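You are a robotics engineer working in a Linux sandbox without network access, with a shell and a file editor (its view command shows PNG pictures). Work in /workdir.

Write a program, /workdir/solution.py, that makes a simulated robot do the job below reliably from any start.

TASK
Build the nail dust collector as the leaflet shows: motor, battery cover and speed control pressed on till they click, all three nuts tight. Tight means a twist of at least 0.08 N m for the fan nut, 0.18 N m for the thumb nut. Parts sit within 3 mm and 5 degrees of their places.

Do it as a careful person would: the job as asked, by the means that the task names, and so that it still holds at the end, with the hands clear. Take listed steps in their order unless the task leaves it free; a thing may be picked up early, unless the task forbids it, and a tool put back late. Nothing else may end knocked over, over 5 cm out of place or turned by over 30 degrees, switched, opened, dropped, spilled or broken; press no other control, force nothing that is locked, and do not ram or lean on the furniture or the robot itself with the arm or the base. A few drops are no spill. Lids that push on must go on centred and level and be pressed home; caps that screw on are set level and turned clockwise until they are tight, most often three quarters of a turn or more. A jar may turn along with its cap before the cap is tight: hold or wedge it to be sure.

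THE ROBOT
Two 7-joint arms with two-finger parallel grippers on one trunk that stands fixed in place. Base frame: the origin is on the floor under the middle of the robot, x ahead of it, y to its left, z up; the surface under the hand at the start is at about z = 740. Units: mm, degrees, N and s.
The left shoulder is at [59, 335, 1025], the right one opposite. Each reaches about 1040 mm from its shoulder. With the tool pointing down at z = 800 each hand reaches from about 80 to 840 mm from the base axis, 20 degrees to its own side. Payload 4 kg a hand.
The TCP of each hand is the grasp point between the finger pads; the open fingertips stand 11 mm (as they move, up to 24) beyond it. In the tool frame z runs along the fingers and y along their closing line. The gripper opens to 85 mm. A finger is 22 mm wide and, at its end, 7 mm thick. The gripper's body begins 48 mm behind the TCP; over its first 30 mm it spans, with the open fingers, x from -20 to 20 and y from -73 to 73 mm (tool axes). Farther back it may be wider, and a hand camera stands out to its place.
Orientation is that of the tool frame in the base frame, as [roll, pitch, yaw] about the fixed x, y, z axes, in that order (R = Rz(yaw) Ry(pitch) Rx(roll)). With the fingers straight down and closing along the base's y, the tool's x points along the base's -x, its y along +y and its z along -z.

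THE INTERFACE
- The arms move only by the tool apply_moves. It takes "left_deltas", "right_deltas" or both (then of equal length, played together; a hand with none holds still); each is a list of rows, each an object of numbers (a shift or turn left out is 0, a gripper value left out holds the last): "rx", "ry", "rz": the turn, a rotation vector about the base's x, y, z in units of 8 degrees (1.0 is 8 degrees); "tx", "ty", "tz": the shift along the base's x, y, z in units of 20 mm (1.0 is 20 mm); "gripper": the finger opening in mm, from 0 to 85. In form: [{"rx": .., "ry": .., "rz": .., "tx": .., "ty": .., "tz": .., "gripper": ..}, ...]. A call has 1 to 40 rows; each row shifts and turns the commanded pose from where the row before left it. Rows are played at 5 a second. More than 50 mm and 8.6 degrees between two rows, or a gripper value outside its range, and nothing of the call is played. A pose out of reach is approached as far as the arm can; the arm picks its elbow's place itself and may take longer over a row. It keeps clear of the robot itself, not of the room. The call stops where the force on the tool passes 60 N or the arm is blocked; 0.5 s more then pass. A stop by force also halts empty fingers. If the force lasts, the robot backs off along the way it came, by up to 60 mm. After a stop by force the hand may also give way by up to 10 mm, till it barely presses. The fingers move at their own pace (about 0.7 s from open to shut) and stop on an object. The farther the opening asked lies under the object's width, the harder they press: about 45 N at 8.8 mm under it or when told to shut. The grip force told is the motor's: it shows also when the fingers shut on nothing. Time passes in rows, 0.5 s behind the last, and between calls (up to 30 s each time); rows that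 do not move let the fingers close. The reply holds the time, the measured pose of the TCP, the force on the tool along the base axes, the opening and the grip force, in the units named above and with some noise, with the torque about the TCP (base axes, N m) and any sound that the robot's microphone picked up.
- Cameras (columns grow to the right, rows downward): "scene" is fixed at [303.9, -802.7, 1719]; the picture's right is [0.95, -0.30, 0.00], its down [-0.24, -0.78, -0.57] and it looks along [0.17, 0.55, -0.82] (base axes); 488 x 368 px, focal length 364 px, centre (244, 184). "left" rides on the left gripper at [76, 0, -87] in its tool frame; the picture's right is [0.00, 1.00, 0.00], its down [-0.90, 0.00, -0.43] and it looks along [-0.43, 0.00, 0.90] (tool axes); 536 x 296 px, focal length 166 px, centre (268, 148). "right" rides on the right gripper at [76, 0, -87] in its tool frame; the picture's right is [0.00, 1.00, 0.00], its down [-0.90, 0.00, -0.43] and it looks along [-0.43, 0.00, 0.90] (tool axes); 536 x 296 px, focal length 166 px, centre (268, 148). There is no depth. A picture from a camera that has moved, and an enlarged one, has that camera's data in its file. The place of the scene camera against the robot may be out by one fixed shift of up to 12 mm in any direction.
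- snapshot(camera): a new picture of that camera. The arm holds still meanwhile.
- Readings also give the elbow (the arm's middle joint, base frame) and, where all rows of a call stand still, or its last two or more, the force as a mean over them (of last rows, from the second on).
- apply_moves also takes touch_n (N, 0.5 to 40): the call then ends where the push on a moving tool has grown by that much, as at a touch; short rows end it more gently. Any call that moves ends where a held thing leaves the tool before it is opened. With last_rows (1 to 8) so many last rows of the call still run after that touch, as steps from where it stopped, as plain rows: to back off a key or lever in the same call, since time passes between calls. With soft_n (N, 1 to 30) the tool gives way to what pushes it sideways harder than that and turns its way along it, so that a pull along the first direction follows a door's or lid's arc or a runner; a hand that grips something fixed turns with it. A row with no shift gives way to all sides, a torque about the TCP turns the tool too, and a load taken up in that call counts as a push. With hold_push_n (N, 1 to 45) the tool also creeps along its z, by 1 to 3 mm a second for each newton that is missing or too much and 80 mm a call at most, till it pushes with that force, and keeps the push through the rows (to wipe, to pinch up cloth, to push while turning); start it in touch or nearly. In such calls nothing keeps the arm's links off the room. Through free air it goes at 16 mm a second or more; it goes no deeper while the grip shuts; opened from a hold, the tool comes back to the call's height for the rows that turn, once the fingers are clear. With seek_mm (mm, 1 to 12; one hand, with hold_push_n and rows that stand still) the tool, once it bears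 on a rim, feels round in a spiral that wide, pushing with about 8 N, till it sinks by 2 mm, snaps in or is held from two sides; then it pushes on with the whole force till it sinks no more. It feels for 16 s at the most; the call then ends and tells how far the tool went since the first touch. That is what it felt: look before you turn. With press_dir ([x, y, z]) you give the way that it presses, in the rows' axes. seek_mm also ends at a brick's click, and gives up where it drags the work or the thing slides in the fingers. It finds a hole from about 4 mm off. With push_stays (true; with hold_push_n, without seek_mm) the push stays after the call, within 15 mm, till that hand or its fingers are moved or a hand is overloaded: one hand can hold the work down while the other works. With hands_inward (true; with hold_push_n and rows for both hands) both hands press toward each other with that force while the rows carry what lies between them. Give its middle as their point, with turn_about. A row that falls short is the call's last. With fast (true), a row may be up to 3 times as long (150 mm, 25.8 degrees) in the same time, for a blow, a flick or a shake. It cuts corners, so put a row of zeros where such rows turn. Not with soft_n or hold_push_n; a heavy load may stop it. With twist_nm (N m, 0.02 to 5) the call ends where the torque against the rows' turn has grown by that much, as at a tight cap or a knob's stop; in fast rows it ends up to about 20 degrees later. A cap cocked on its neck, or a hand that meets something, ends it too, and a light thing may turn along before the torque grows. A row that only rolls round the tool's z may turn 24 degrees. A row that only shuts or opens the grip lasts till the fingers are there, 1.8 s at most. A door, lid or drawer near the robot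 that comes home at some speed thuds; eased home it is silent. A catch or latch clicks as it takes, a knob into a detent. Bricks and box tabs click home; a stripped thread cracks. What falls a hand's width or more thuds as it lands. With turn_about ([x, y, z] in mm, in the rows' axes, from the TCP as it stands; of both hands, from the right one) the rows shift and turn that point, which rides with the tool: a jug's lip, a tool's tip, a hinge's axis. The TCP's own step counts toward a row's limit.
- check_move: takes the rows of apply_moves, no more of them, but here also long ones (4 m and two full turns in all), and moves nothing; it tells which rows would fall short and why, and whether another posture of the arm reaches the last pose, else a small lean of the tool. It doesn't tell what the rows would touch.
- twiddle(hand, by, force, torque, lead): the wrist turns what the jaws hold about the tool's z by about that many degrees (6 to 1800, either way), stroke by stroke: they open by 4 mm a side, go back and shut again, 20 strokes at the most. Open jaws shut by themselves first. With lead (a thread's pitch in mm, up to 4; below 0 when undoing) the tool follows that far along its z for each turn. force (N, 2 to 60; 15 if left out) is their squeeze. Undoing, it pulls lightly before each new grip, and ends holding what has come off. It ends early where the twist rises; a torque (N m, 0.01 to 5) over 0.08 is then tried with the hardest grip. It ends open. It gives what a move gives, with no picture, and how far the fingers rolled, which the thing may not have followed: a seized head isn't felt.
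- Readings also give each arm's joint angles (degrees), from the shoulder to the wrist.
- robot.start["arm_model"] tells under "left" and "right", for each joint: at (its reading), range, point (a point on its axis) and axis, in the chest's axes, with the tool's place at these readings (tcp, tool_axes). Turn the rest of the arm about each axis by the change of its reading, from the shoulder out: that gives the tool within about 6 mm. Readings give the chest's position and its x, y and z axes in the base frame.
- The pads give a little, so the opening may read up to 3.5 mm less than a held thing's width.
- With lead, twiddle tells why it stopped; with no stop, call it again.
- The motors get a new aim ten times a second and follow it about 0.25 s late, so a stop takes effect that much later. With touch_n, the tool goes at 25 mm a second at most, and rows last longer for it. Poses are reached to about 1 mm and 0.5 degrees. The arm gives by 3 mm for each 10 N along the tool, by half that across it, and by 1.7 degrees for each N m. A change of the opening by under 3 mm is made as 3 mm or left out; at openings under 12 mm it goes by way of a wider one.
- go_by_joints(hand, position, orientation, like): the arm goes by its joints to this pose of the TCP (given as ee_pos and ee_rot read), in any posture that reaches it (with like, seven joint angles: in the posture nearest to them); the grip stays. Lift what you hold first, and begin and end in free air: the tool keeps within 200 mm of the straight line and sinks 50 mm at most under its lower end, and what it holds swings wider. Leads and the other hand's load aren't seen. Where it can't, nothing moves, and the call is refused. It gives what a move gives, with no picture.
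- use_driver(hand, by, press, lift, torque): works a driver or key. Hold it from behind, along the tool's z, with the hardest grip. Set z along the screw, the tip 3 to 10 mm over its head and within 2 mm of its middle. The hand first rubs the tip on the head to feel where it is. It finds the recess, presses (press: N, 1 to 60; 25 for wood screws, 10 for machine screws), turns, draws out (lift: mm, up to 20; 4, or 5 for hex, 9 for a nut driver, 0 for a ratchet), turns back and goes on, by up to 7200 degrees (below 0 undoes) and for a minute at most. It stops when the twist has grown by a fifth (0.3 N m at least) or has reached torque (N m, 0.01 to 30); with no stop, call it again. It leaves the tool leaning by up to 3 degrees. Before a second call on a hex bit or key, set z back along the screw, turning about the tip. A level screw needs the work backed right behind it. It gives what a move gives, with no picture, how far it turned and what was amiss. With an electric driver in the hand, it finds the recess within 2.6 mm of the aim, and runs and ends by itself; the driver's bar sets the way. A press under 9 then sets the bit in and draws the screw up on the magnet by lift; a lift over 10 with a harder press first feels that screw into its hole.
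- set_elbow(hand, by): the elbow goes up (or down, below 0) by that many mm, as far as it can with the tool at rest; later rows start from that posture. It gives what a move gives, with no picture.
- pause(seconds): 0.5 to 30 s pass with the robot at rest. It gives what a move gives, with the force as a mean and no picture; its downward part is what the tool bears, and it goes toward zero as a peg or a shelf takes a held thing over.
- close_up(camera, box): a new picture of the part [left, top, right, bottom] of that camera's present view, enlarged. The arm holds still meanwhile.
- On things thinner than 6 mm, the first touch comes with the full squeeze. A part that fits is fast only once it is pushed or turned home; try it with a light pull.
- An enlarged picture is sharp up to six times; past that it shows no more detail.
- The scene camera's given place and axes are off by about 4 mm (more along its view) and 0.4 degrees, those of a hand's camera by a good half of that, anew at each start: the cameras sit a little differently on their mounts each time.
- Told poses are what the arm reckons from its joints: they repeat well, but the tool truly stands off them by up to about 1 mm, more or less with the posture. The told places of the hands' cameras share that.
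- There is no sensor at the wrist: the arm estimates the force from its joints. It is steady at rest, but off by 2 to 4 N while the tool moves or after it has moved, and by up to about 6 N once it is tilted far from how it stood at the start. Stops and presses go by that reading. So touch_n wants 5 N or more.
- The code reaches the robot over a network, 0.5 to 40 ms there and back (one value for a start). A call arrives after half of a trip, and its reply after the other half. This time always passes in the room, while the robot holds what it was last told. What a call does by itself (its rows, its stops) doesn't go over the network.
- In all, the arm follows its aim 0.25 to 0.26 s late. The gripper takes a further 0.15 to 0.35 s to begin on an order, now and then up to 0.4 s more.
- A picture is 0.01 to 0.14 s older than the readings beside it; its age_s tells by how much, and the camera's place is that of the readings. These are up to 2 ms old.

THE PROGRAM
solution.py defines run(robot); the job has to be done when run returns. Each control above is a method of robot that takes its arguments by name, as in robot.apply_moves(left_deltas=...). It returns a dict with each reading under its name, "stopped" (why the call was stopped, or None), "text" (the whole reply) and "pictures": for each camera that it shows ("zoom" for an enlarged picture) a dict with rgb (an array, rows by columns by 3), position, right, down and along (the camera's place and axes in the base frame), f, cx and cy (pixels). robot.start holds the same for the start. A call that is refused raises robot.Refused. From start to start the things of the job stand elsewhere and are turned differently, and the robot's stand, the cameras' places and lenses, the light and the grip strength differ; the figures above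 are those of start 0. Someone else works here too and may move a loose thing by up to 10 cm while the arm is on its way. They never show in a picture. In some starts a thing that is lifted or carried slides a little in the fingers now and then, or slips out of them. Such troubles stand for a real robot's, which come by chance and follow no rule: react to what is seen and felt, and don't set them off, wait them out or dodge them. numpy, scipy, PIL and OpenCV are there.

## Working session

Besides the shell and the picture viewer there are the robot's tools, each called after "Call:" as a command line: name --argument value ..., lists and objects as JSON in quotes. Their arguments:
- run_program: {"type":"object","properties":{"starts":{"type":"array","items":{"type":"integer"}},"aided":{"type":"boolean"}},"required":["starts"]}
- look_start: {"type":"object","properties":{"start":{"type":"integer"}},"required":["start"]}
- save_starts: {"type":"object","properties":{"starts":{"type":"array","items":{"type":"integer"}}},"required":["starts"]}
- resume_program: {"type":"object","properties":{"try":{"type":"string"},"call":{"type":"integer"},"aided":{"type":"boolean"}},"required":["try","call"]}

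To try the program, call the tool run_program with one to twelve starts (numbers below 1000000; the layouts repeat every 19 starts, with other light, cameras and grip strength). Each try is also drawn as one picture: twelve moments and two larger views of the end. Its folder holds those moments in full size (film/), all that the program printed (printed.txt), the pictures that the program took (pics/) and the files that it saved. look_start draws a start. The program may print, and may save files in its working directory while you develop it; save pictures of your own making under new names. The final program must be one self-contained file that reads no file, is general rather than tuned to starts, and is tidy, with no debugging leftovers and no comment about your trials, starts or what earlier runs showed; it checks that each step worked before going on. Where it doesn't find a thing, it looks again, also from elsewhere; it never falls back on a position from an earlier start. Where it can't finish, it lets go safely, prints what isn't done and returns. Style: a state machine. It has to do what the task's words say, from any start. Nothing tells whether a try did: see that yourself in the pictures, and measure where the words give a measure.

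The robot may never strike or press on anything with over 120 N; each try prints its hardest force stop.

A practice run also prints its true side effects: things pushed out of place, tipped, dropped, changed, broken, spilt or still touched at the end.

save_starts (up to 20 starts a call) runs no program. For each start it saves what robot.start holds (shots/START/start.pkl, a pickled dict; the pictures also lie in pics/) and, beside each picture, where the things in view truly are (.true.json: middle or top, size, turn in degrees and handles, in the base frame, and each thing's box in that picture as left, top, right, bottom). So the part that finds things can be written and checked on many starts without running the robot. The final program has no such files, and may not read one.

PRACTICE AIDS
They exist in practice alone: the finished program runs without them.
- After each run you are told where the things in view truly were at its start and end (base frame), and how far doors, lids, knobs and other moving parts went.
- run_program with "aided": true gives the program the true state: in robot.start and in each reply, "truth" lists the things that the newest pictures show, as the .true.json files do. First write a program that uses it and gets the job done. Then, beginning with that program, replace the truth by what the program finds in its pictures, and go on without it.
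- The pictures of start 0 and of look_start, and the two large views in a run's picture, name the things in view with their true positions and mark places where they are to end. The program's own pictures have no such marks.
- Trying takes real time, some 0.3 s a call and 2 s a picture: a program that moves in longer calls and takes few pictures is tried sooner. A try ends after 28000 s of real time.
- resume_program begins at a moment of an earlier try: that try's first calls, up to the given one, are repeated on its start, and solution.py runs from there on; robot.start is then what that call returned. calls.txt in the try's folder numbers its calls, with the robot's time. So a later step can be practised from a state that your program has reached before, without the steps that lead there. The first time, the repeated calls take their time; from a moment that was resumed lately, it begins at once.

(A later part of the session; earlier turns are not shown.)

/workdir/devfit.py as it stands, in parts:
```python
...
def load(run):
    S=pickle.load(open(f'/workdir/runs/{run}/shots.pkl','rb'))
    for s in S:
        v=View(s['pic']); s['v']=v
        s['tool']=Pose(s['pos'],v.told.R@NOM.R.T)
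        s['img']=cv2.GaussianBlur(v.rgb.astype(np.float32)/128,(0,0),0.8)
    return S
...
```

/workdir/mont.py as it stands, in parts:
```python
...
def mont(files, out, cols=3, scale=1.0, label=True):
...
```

```bash
cd /workdir; cat solution.py | tail -90; cat mont.py; cat last.sh; cat devfit.py; python3 - <<'E'
import json,glob
f=sorted(glob.glob('shots/2/pics/*scene*.true.json'))[0]
d=json.load(open(f))
print(json.dumps(d)[:4000])
E
```

```text
        for i in range(0,len(rows),40):
            s.last=s.r.apply_moves(**{h+'_deltas':rows[i:i+40]},**kw)
        s.cmd[h]=T; t=s.last['text']
        if "on the row's line" in t: s.cmd[h]=Pose(P.p+d*((s.pose(h).p-P.p)@d)/(d@d),T.R)
        elif 'now the measured' in t or 'out of reach' in t: s.cmd[h]=s.pose(h)
        s.rep('move',h,T); return s.last
    def grip(s,h,g):
        s.last=s.r.apply_moves(**{h+'_deltas':[{'gripper':float(g)},{'tx':0.0}]}); s.rep('grip %g'%g,h)
    def call(s,name,h,**kw):
        s.last=getattr(s.r,name)(**kw)
        if name=='twiddle': s.cmd[h]=s.pose(h)
        if 'hold_push_n' in kw: s.cmd[h]=s.cmd[h].at_height(s.pose(h).p[2]-0.5*s.last[h+'_ft_force'][2])
        s.rep(name+str({k:v for k,v in kw.items() if 'deltas' not in k}),h); return s.last
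    def zoom(s,h,P,z,tag='',cam=None):
        T=s.pose(h); v=T.inverse()(P)-vec(76,0,-87)
        a=v@vec(-.4305,0,.9026); u=268+166.3*v[1]/a; w=148+166.3*(v@vec(-.9026,0,-.4305))/a
        bw,bh=268/z,148/z
        u=np.clip(u,bw,536-bw); w=np.clip(w,bh,296-bh)
        o=s.r.close_up(camera=h,box=[float(u-bw),float(w-bh),float(u+bw),float(w+bh)])
        s.shots.append(dict(hand=h,tag=tag,pic=o['pictures']['zoom'],pos=s.last[h+'_ee_pos'],rot=s.last[h+'_ee_rot'],width=s.last[h+'_width'],keys=list(o),truth=o.get('truth')))
        pickle.dump(s.shots,open('shots.pkl','wb'))
        return o
    def aim(s,P,dist,R):
        return Pose(np.array(P)-dist*(R@vec(-.4305,0,.9026))-R@vec(76,0,-87),R)
def truth(robot,name):
    return [t for t in robot.start['truth'] if t['name']==name]
def tip(w):
    y=37.6-(85-w)/2
    return 11+13*(math.sqrt(57.15**2-y*y)-43.04)/14.1
def scene(b,P,z=6,tag='scene'):
    v=View(b.sc); u,w=v.project(P); bw,bh=244/z,184/z
    u=np.clip(u,bw,488-bw); w=np.clip(w,bh,368-bh)
    o=b.r.close_up(camera='scene',box=[float(u-bw),float(w-bh),float(u+bw),float(w+bh)])
    b.shots.append(dict(hand='scene',tag=tag,pic=o['pictures']['zoom'],truth=o.get('truth'))); pickle.dump(b.shots,open('shots.pkl','wb'))
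    return o
def tr(o,name):
    t=[t for t in o.get('truth',[]) if t['name']==name]; log('   truth',*[(x['name'],x['centre'],x['yaw'],x['tilt'],x['foot_top_z']) for x in t]); return t
def travel(b,h,T):
    b.go(h,T)
def pick(b,h,P,yaw,w,tipz,opening=None,lean=0,name=None,g=None):
    R=tool_down(yaw,lean); T=Pose(vec(P[0],P[1],740+tipz)-R[:,2]*tip(w),R)
    b.go(h,T.at_height(900)); b.move(h,T.raised(45),g=opening or w+14); 
    b.zoom(h,vec(P[0],P[1],748),4,'pre '+str(name))
    b.move(h,T.raised(8));b.move(h,T,step=4,touch_n=10); b.grip(h,max(w-10,0) if g is None else g); b.move(h,T.at_height(900),step=20)
    o=b.zoom(h,b.pose(h)(vec(0,0,20)),3,'held '+str(name)); tr(o,name); return T
def still(h,n=2): return {h+'_deltas':[{'tx':0.0}]*n}
def put(b,h,name,T,P,yaw,z0,z1,opening,press=0,off=(0,0)):
    A=Pose(vec(P[0]+off[0],P[1]+off[1],T.p[2]),tool_down(yaw))
    b.go(h,A.at_height(920)); b.move(h,A.raised(z0),still=1); b.zoom(h,vec(P[0],P[1],740+z0),3,'over '+name)
    b.move(h,A.raised(z1-3),step=4,touch_n=8)
    if press:
        for f in (20,32,45):
            b.call('apply_moves',h,**still(h,6),hold_push_n=f)
            if 'heard' in b.last['text']: break
        b.call('apply_moves',h,**still(h,6),hold_push_n=4)
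    if opening: 
        b.grip(h,opening); b.move(h,b.cmd[h].raised(50)); tr(b.zoom(h,vec(P[0],P[1],740+z1+10),3,'on '+name),name); b.move(h,b.cmd[h].at_height(900))

import json
def truths(k):
    TT={}
    for c in ('scene','right','left'):
        for t in json.load(open(f'/workdir/shots/{k}/pics/000_{c}.true.json'))['things']: TT[(t['name'],tuple(t['centre']))]=t
    return lambda n:[t for t in TT.values() if t['name']==n]
def roll(b,h,deg,dz=0,step=24,tail=0,**kw):
    n=int(np.ceil(abs(deg)/step)); y0=b.pose(h).yaw
    rows=[{'rz':-deg/n/8,'tz':dz/n/20} for _ in range(n)]+[{'tx':0.0}]*tail
    b.last=b.r.apply_moves(**{h+'_deltas':rows},**kw); b.rep('roll %g'%deg,h); log('      yaw',round(y0),'->',round(b.pose(h).yaw),'q',b.last[h+'_joint angles'])
    if b.last['stopped']: b.cmd[h]=b.pose(h)
    else: b.cmd[h]=Pose(b.cmd[h].p+UP*dz,rot_z(-deg)@b.cmd[h].R)
def run(robot):
    b=Bot(robot)
    c=[t for t in robot.start['truth'] if t['name']=='collector housing'][0]['centre']
    def shot(h,box,tag):
        o=robot.close_up(camera=h,box=box)
        b.shots.append(dict(hand=h,tag=tag,pic=o['pictures']['zoom'],pos=b.last[h+'_ee_pos'],rot=b.last[h+'_ee_rot'],width=b.last[h+'_width'],truth=o.get('truth')))
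    def station(x,y,hgt,yaw,lean):
        R=tool_down(yaw,lean); return Pose(vec(x,y,740+hgt)-R@vec(76,0,-87),R)
    for h,s,ys in (('left',1,(200,250)),('right',-1,(-400,-400))):
        for x,y in ((730,ys[0]),(420,ys[1])):
            b.go(h,station(x,y,430,0,11)); shot(h,[88,0,448,199],'survey')
        b.go(h,Pose((330,470*s,1000),tool_down(0)))
    H=vec(c[0],c[1],740)
    for h,s in (('left',1),('right',-1)):
        az=b.k[h].azimuth(H)
        for d in (-120,0,120):
            T=Pose(H+vec(0,0,190)-rot_z(az+d*s)@vec(15,0,0),tool_down(az+d*s))
            if b.go(h,T): shot(h,[68,0,468,221],'calib')
        b.go(h,Pose((330,470*s,1000),tool_down(0)))
    pickle.dump(b.shots,open('shots.pkl','wb'))
import sys
from PIL import Image, ImageDraw
def mont(files, out, cols=3, scale=1.0, label=True):
    ims=[Image.open(f).convert('RGB') if isinstance(f,str) else Image.fromarray(f) for f in files]
    ims=[i.resize((int(i.width*scale),int(i.height*scale)),Image.LANCZOS) for i in ims]
    w=max(i.width for i in ims); h=max(i.height for i in ims)
    rows=(len(ims)+cols-1)//cols
    M=Image.new('RGB',(w*cols,h*rows))
    d=ImageDraw.Draw(M)
    for k,i in enumerate(ims):
        M.paste(i,((k%cols)*w,(k//cols)*h))
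        if label and isinstance(files[k],str): d.text(((k%cols)*w+2,(k//cols)*h+2),'/'.join(files[k].split('/')[-3:]),fill=(255,255,0))
    M.save(out)
if __name__=='__main__':
    mont(sys.argv[4:],sys.argv[1],int(sys.argv[2]),float(sys.argv[3]))
#!/bin/bash
# usage: last.sh cols scale [first:last]  -> log + montage of the newest run
P=$(ls -d /workdir/runs/* | tail -1); echo $P; grep -v '^   q' $P/log.txt | cut -c1-${W:-420} | sed -e 's/ M \[[^]]*\]//' 
cd /workdir; python3 - <<EOP
import pickle,cv2
from mont import mont
S=pickle.load(open('$P/shots.pkl','rb'))[${3:-:}]
ims=[]
for s in S:
    im=cv2.resize(s['pic']['rgb'],None,fx=296/s['pic']['rgb'].shape[0],fy=296/s['pic']['rgb'].shape[0]).copy(); cv2.putText(im,s['tag'],(4,16),0,.6,(255,255,0),1); ims.append(im)
mont(ims,'v/a.png',$1,$2)
EOP
import sys, pickle, numpy as np, cv2
exec(open('/workdir/src/a_core.py').read())
from mont import mont
NOM=Pose((76,0,-87),np.column_stack([(0,1,0),(-0.9028,0,-0.4300),(-0.4300,0,0.9028)]))
u,_,vt=np.linalg.svd(NOM.R); NOM.R=u@vt
def load(run):
    S=pickle.load(open(f'/workdir/runs/{run}/shots.pkl','rb'))
    for s in S:
        v=View(s['pic']); s['v']=v
        s['tool']=Pose(s['pos'],v.told.R@NOM.R.T)
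        s['img']=cv2.GaussianBlur(v.rgb.astype(np.float32)/128,(0,0),0.8)
    return S
def cam(s,m):
    return s['tool']@Pose(NOM.p+m[:3],from_rotvec(m[3:6])@NOM.R)
def seg(a,b,n):
    a,b=vec(*a),vec(*b); t=np.linspace(0,1,n)[:,None]
    return a+(b-a)*t, np.tile((b-a)/norm(b-a),(n,1))
def circ(c,r,n):
    a=np.arange(n)*2*np.pi/n
    return vec(*c)+r*np.c_[np.cos(a),np.sin(a),0*a], np.c_[-np.sin(a),np.cos(a),0*a]
def measure(s,C,P,T,reach_mm,img=None,sign=0):
    v=s['v']; pix=v.project(P,C); t=v.project(P+T*.5,C)-pix; t/=np.linalg.norm(t,axis=1)[:,None]+1e-9
    n=np.c_[t[:,1],-t[:,0]]
    sc=v.f/np.median((P-C.p)@C.R[:,2]); r=max(2,reach_mm*sc)
    o=np.arange(-np.ceil(r)-1,np.ceil(r)+1.01,.5)
    pr=sum(sample(s['img'] if img is None else img,pix[:,None]+n[:,None]*o[None,:,None]+t[:,None]*k) for k in(-2,-1,0,1,2))/5
    g=pr[:,2:]-pr[:,:-2]
    g=np.linalg.norm(g,axis=2) if g.ndim==3 else np.maximum(-g*sign,0) if sign else abs(g)
    o=o[1:-1]
    k=np.argmax(g*np.exp(-.5*(o/r)**2),1); k=np.clip(k,1,len(o)-2); i=np.arange(len(k))
    for _ in range(2): k=np.clip(k+(g[i,k+1]>g[i,k])-(g[i,k-1]>g[i,k]),1,len(o)-2)
    a,b,c=g[i,k-1],g[i,k],g[i,k+1]
    off=o[k]+.5*np.clip(.5*(a-c)/np.minimum(a-2*b+c,-1e-6),-1,1)
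    ok=v.inside(pix,4)&(b>0.03)&(b>=a)&(b>=c)
    return pix+n*off[:,None],n,ok,sc
def draw(s,C,P,scale=2,ok=None):
    im=cv2.resize(s['v'].rgb,None,fx=scale,fy=scale,interpolation=cv2.INTER_CUBIC)
    for i,p in enumerate((s['v'].project(P,C)+.5)*scale-.5):
        if np.all(abs(p)<5000): cv2.circle(im,tuple(np.round(p*8).astype(int).tolist()),8,(0,255,0) if ok is None or ok[i] else (255,0,0),-1,cv2.LINE_AA,3)
    return im
def tri(obs):
    A=np.zeros((3,3));b=np.zeros(3)
    for v,px in obs:
        d=v.rays(px); d/=norm(d); M=np.eye(3)-np.outer(d,d); A+=M; b+=M@v.camera.p
    return np.linalg.solve(A,b)
def ortho(s,C,pose,half,res):
    xs=np.arange(-half[0],half[0],res); ys=np.arange(-half[1],half[1],res)
    X,Y=np.meshgrid(xs,-ys); return sample(s['v'].rgb,s['v'].project(pose(np.stack([X,Y,0*X],-1)),C))
{"time_s": 0.0, "things": [{"name": "fan wheel", "centre": [317.0, 454.0, 748.0], "size": [108.0, 109.0, 17.0], "yaw": 98.0, "tilt": 0, "foot_top_z": [740.0, 757.0], "box": [75, 186, 115, 225]}, {"name": "battery", "centre": [618.0, 143.0, 772.0], "size": [18.0, 18.0, 65.0], "yaw": 164.0, "tilt": 0, "foot_top_z": [740.0, 805.0], "box": [231, 128, 237, 142]}, {"name": "battery", "centre": [490.0, -115.0, 772.0], "size": [18.0, 18.0, 65.0], "yaw": -91.0, "tilt": 0, "foot_top_z": [740.0, 805.0], "box": [307, 199, 316, 210]}, {"name": "battery", "centre": [614.0, -171.0, 772.0], "size": [18.0, 18.0, 65.0], "yaw": 54.0, "tilt": 0, "foot_top_z": [740.0, 805.0], "box": [336, 162, 348, 174]}, {"name": "pleated filter", "centre": [368.0, -154.0, 752.0], "size": [68.0, 135.0, 25.0], "yaw": -103.0, "tilt": 0, "foot_top_z": [740.0, 765.0]}, {"name": "pleated filter", "centre": [325.0, -284.0, 752.0], "size": [68.0, 135.0, 25.0], "yaw": -110.0, "tilt": 0, "foot_top_z": [740.0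, 765.0], "box": [344, 255, 379, 312]}, {"name": "top grille", "centre": [585.0, 348.0, 748.0], "size": [172.0, 150.0, 16.0], "yaw": 89.0, "tilt": 0, "foot_top_z": [740.0, 756.0], "box": [127, 98, 200, 161]}, {"name": "wrist pad", "centre": [550.0, -374.0, 755.0], "size": [150.0, 44.0, 31.0], "yaw": 118.0, "tilt": 0, "foot_top_z": [740.0, 771.0], "box": [377, 200, 435, 226]}, {"name": "fan motor", "centre": [454.0, 439.0, 758.0], "size": [36.0, 36.0, 44.0], "yaw": 15.0, "tilt": 90, "foot_top_z": [740.0, 776.0], "box": [109, 152, 123, 169]}, {"name": "fan nut", "centre": [410.0, 208.0, 746.0], "size": [26.0, 26.0, 12.0], "yaw": -77.0, "tilt": 0, "foot_top_z": [740.0, 751.0], "box": [185, 195, 194, 204]}, {"name": "battery cover", "centre": [430.0, -384.0, 756.0], "size": [34.0, 82.0, 33.0], "yaw": -89.0, "tilt": 0, "foot_top_z": [740.0, 773.0], "box": [390, 239, 412, 273]}, {"name": "speed control", "centre": [263.0, -38.0, 748.0], "size": [25.0, 25.0, 16.0], "yaw": 142.0, "tilt": 0, "foot_top_z": [740.0, 756.0], "box": [254, 273, 263, 282]}, {"name": "thumb nut", "centre": [288.0, 124.0, 746.0], "size": [26.0, 26.0, 12.0], "yaw": -83.0, "tilt": 0, "foot_top_z": [740.0, 752.0], "box": [199, 246, 209, 255]}, {"name": "thumb nut", "centre": [304.0, 37.0, 746.0], "size": [26.0, 26.0, 12.0], "yaw": -141.0, "tilt": 0, "foot_top_z": [740.0, 752.0]}, {"name": "collector housing", "centre": [465.0, 49.0, 788.0], "size": [242.0, 200.0, 97.0], "yaw": -90.0, "tilt": 0, "foot_top_z": [740.0, 837.0], "box": [196, 144, 302, 226]}, {"name": "battery rack", "centre": [555.0, -160.0, 751.0], "size": [116.0, 40.0, 22.0], "yaw": -90.0, "tilt": 0, "foot_top_z": [740.0, 762.0], "box": [309, 175, 353, 202]}]}
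```

View /workdir/start0/pics/000_scene.png

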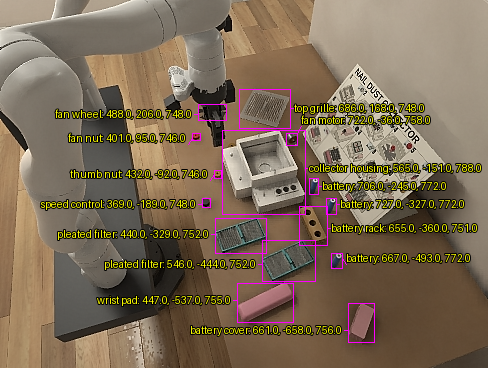

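```bash
cd /workdir; python3 - <<'E'
import pickle,cv2
from mont import mont
ims=[]
for k in (0,14,17):
    S=pickle.load(open(f'runs/020_start{k}/shots.pkl','rb'))
    for s in S:
        if s['tag']=='survey': ims.append(s['pic']['rgb']); 
print(ims[0].shape, S[0]['pic']['f'])
mont(ims,'v/a.png',3,1.0)
E
python3 - <<'E'
import json
for k in range(19):
    TT={}
    for c in ('scene','right','left'):
        for t in json.load(open(f'/workdir/shots/{k}/pics/000_{c}.true.json'))['things']: TT[(t['name'],tuple(t['centre']))]=t
    print(k,len(TT),[(t['name'][:9],t['centre'][:2]) for t in TT.values() if t['name'] in('collector housing','fan motor')])
E
```

```text
(296, 536, 3) 247.4
0 16 [('fan motor', [722.0, -36.0]), ('collector', [565.0, -151.0])]
1 16 [('fan motor', [550.0, 464.0]), ('collector', [565.0, 49.0])]
2 16 [('fan motor', [454.0, 439.0]), ('collector', [465.0, 49.0])]
3 16 [('fan motor', [325.0, -54.0]), ('collector', [515.0, -1.0])]
4 16 [('fan motor', [771.0, -52.0]), ('collector', [615.0, -151.0])]
5 15 [('fan motor', [768.0, -81.0]), ('collector', [615.0, -151.0])]
6 16 [('fan motor', [435.0, 108.0]), ('collector', [565.0, -101.0])]
7 16 [('fan motor', [450.0, 223.0]), ('collector', [565.0, -1.0])]
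8 16 [('fan motor', [334.0, -8.0]), ('collector', [515.0, 49.0])]
9 16 [('fan motor', [435.0, 20.0]), ('collector', [515.0, -151.0])]
10 16 [('fan motor', [336.0, -28.0]), ('collector', [515.0, -151.0])]
11 15 [('fan motor', [417.0, 160.0]), ('collector', [565.0, -1.0])]
12 16 [('fan motor', [491.0, 239.0]), ('collector', [565.0, -151.0])]
13 15 [('fan motor', [582.0, 177.0]), ('collector', [515.0, -51.0])]
14 16 [('fan motor', [416.0, 166.0]), ('collector', [615.0, -1.0])]
15 16 [('fan motor', [309.0, 174.0]), ('collector', [465.0, -1.0])]
16 16 [('fan motor', [360.0, 114.0]), ('collector', [515.0, -51.0])]
17 15 [('fan motor', [475.0, 71.0]), ('collector', [615.0, 49.0])]
18 16 [('fan motor', [417.0, 59.0]), ('collector', [615.0, 49.0])]
```

View /workdir/v/a.png

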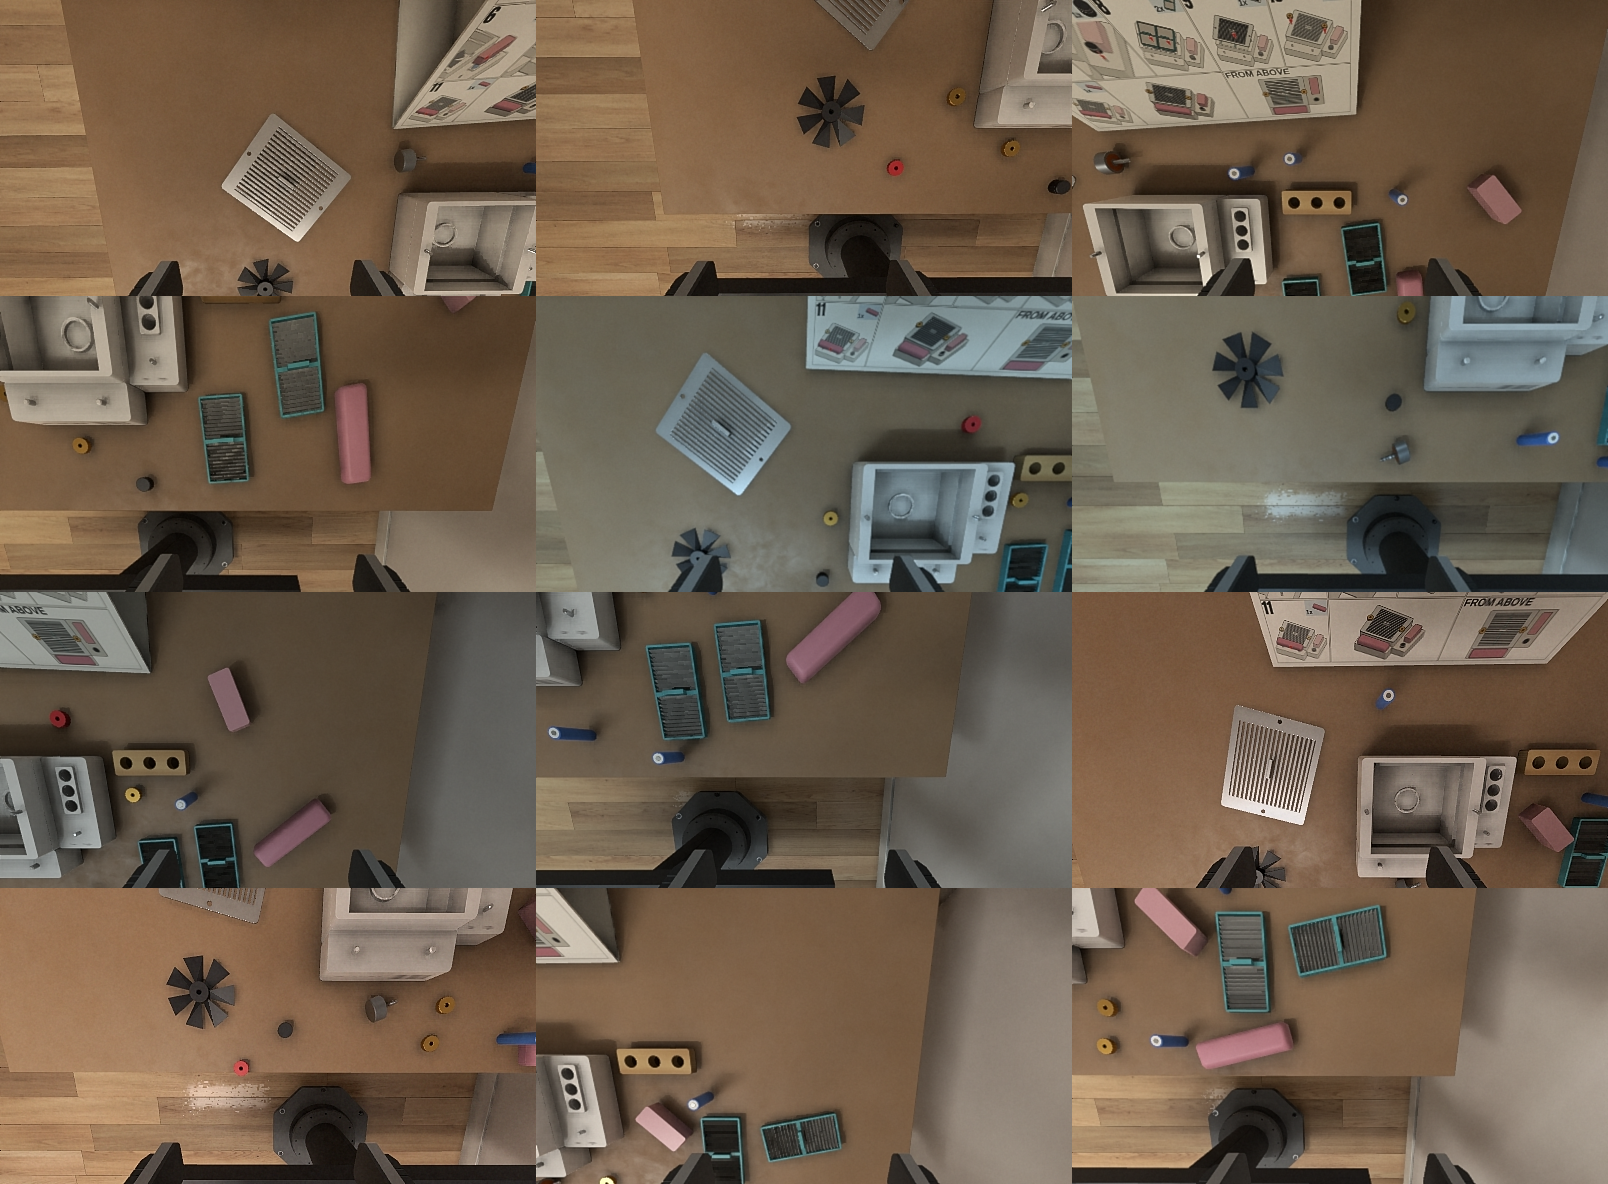

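```bash
cd /workdir; python3 - <<'E'
import pickle,glob
for f in sorted(glob.glob('runs/0*/shots.pkl')):
    S=pickle.load(open(f,'rb'))
    print(f,len(S),[s['tag'] for s in S][:40])
E
```

```text
runs/006_start2/shots.pkl 36 ['all', 'wells', 'ring', 'all', 'wells', 'ring', 'all', 'wells', 'ring', 'all', 'all', 'all', 'all', 'fingers', 'fingers', 'fingers', 'fingers', 'fingers', 'all', 'wells', 'ring', 'all', 'wells', 'ring', 'all', 'wells', 'ring', 'all', 'all', 'all', 'all', 'fingers', 'fingers', 'fingers', 'fingers', 'fingers']
runs/007_start2/shots.pkl 22 ['pre fan motor', 'held fan motor', 'scene', 'scene', 'upright', 'pre fan motor', 'held fan motor', 'over ring', 'in ring', 'in ring', 'pre fan wheel', 'held fan wheel', 'over shaft', 'fan on', 'fan on', 'pre fan nut', 'held fan nut', 'over shaft', 'nut on', 'nut on', 'nut on', 'fan on']
runs/008_start2/shots.pkl 2 ['in ring', 'in ring']
runs/009_start2/shots.pkl 4 ['in ring', 'in ring', 'in ring', 'in ring']
runs/010_start2/shots.pkl 30 ['in ring', 'pre fan wheel', 'held fan wheel', 'over fan wheel', 'on fan wheel', 'pre fan nut', 'held fan nut', 'over fan nut', 'nut on', 'nut on', 'pre battery', 'held battery', 'over battery', 'on battery', 'pre battery', 'held battery', 'over battery', 'on battery', 'pre battery', 'held battery', 'over battery', 'on battery', 'pre battery cover', 'held battery cover', 'over battery cover', 'on battery cover', 'pre speed control', 'held speed control', 'over speed control', 'on speed control']
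runs/011_start2/shots.pkl 5 ['pre fan nut', 'held fan nut', 'over fan nut', 'nut on', 'nut on']
runs/012_start2/shots.pkl 15 ['pre fan nut', 'held fan nut', 'over fan nut', 'nut on', 'nut on', 'nut on', 'nut on', 'nut on', 'nut on', 'nut on', 'nut on', 'nut on', 'nut on', 'nut on', 'nut on']
runs/013_start2/shots.pkl 17 ['nut on', 'nut on', 'nut on', 'nut on', 'nut on', 'nut on', 'nut on', 'nut on', 'nut on', 'nut on', 'nut on', 'nut on', 'nut on', 'nut on', 'nut on', 'nut on', 'nut on']
runs/014_start2/shots.pkl 14 ['nut on', 'nut on', 'pre pleated filter', 'held pleated filter', 'over pleated filter', 'on pleated filter', 'pre pleated filter', 'held pleated filter', 'over pleated filter', 'on pleated filter', 'pre top grille', 'held top grille', 'over top grille', 'on top grille']
runs/015_start2/shots.pkl 4 ['pre thumb nut', 'held thumb nut', 'over thumb nut', 'nut on']
runs/016_start2/shots.pkl 15 ['pre thumb nut', 'held thumb nut', 'over thumb nut', 'nut on', 'nut on', 'nut on', 'nut on', 'nut on', 'nut on', 'nut on', 'nut on', 'nut on', 'nut on', 'nut on', 'nut on']
runs/017_start2/shots.pkl 4 ['nut on', 'nut on', 'nut on', 'nut on']
runs/018_start2/shots.pkl 15 ['nut on', 'nut on', 'nut on', 'nut on', 'nut on', 'nut on', 'nut on', 'nut on', 'nut on', 'nut on', 'nut on', 'nut on', 'nut on', 'nut on', 'nut on']
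runs/019_start2/shots.pkl 10 ['pad end', 'pre wrist pad', 'held wrist pad', 'under', 'over', 'over', 'touch', 'open', 'up', 'up']
runs/020_start0/shots.pkl 8 ['survey', 'survey', 'survey', 'survey', 'calib', 'calib', 'calib', 'calib']
runs/020_start14/shots.pkl 10 ['survey', 'survey', 'survey', 'survey', 'calib', 'calib', 'calib', 'calib', 'calib', 'calib']
runs/020_start17/shots.pkl 10 ['survey', 'survey', 'survey', 'survey', 'calib', 'calib', 'calib', 'calib', 'calib', 'calib']
runs/020_start4/shots.pkl 7 ['survey', 'survey', 'survey', 'survey', 'calib', 'calib', 'calib']
runs/020_start5/shots.pkl 7 ['survey', 'survey', 'survey', 'survey', 'calib', 'calib', 'calib']
runs/020_start7/shots.pkl 10 ['survey', 'survey', 'survey', 'survey', 'calib', 'calib', 'calib', 'calib', 'calib', 'calib']
```

```bash
cd /workdir; python3 - <<'E'
import pickle,cv2
from mont import mont
ims=[]
for r,tags in (('007',('pre fan motor','held fan motor','upright')),('010',('pre fan wheel','held fan wheel','pre fan nut','held fan nut','pre battery','held battery','pre battery cover','held battery cover','pre speed control','held speed control')),('014',('pre pleated filter','held pleated filter','pre top grille','held top grille')),('015',('pre thumb nut',)),('019',('pre wrist pad','held wrist pad'))):
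    S=pickle.load(open(f'runs/{r}_start2/shots.pkl','rb'))
    for t in tags:
        s=[s for s in S if s['tag']==t][0]
        im=s['pic']['rgb'].copy(); cv2.putText(im,t,(4,16),0,.6,(255,255,0),1); ims.append(im)
mont(ims,'v/a.png',4,0.9)
E
```

```text
(no output)
```

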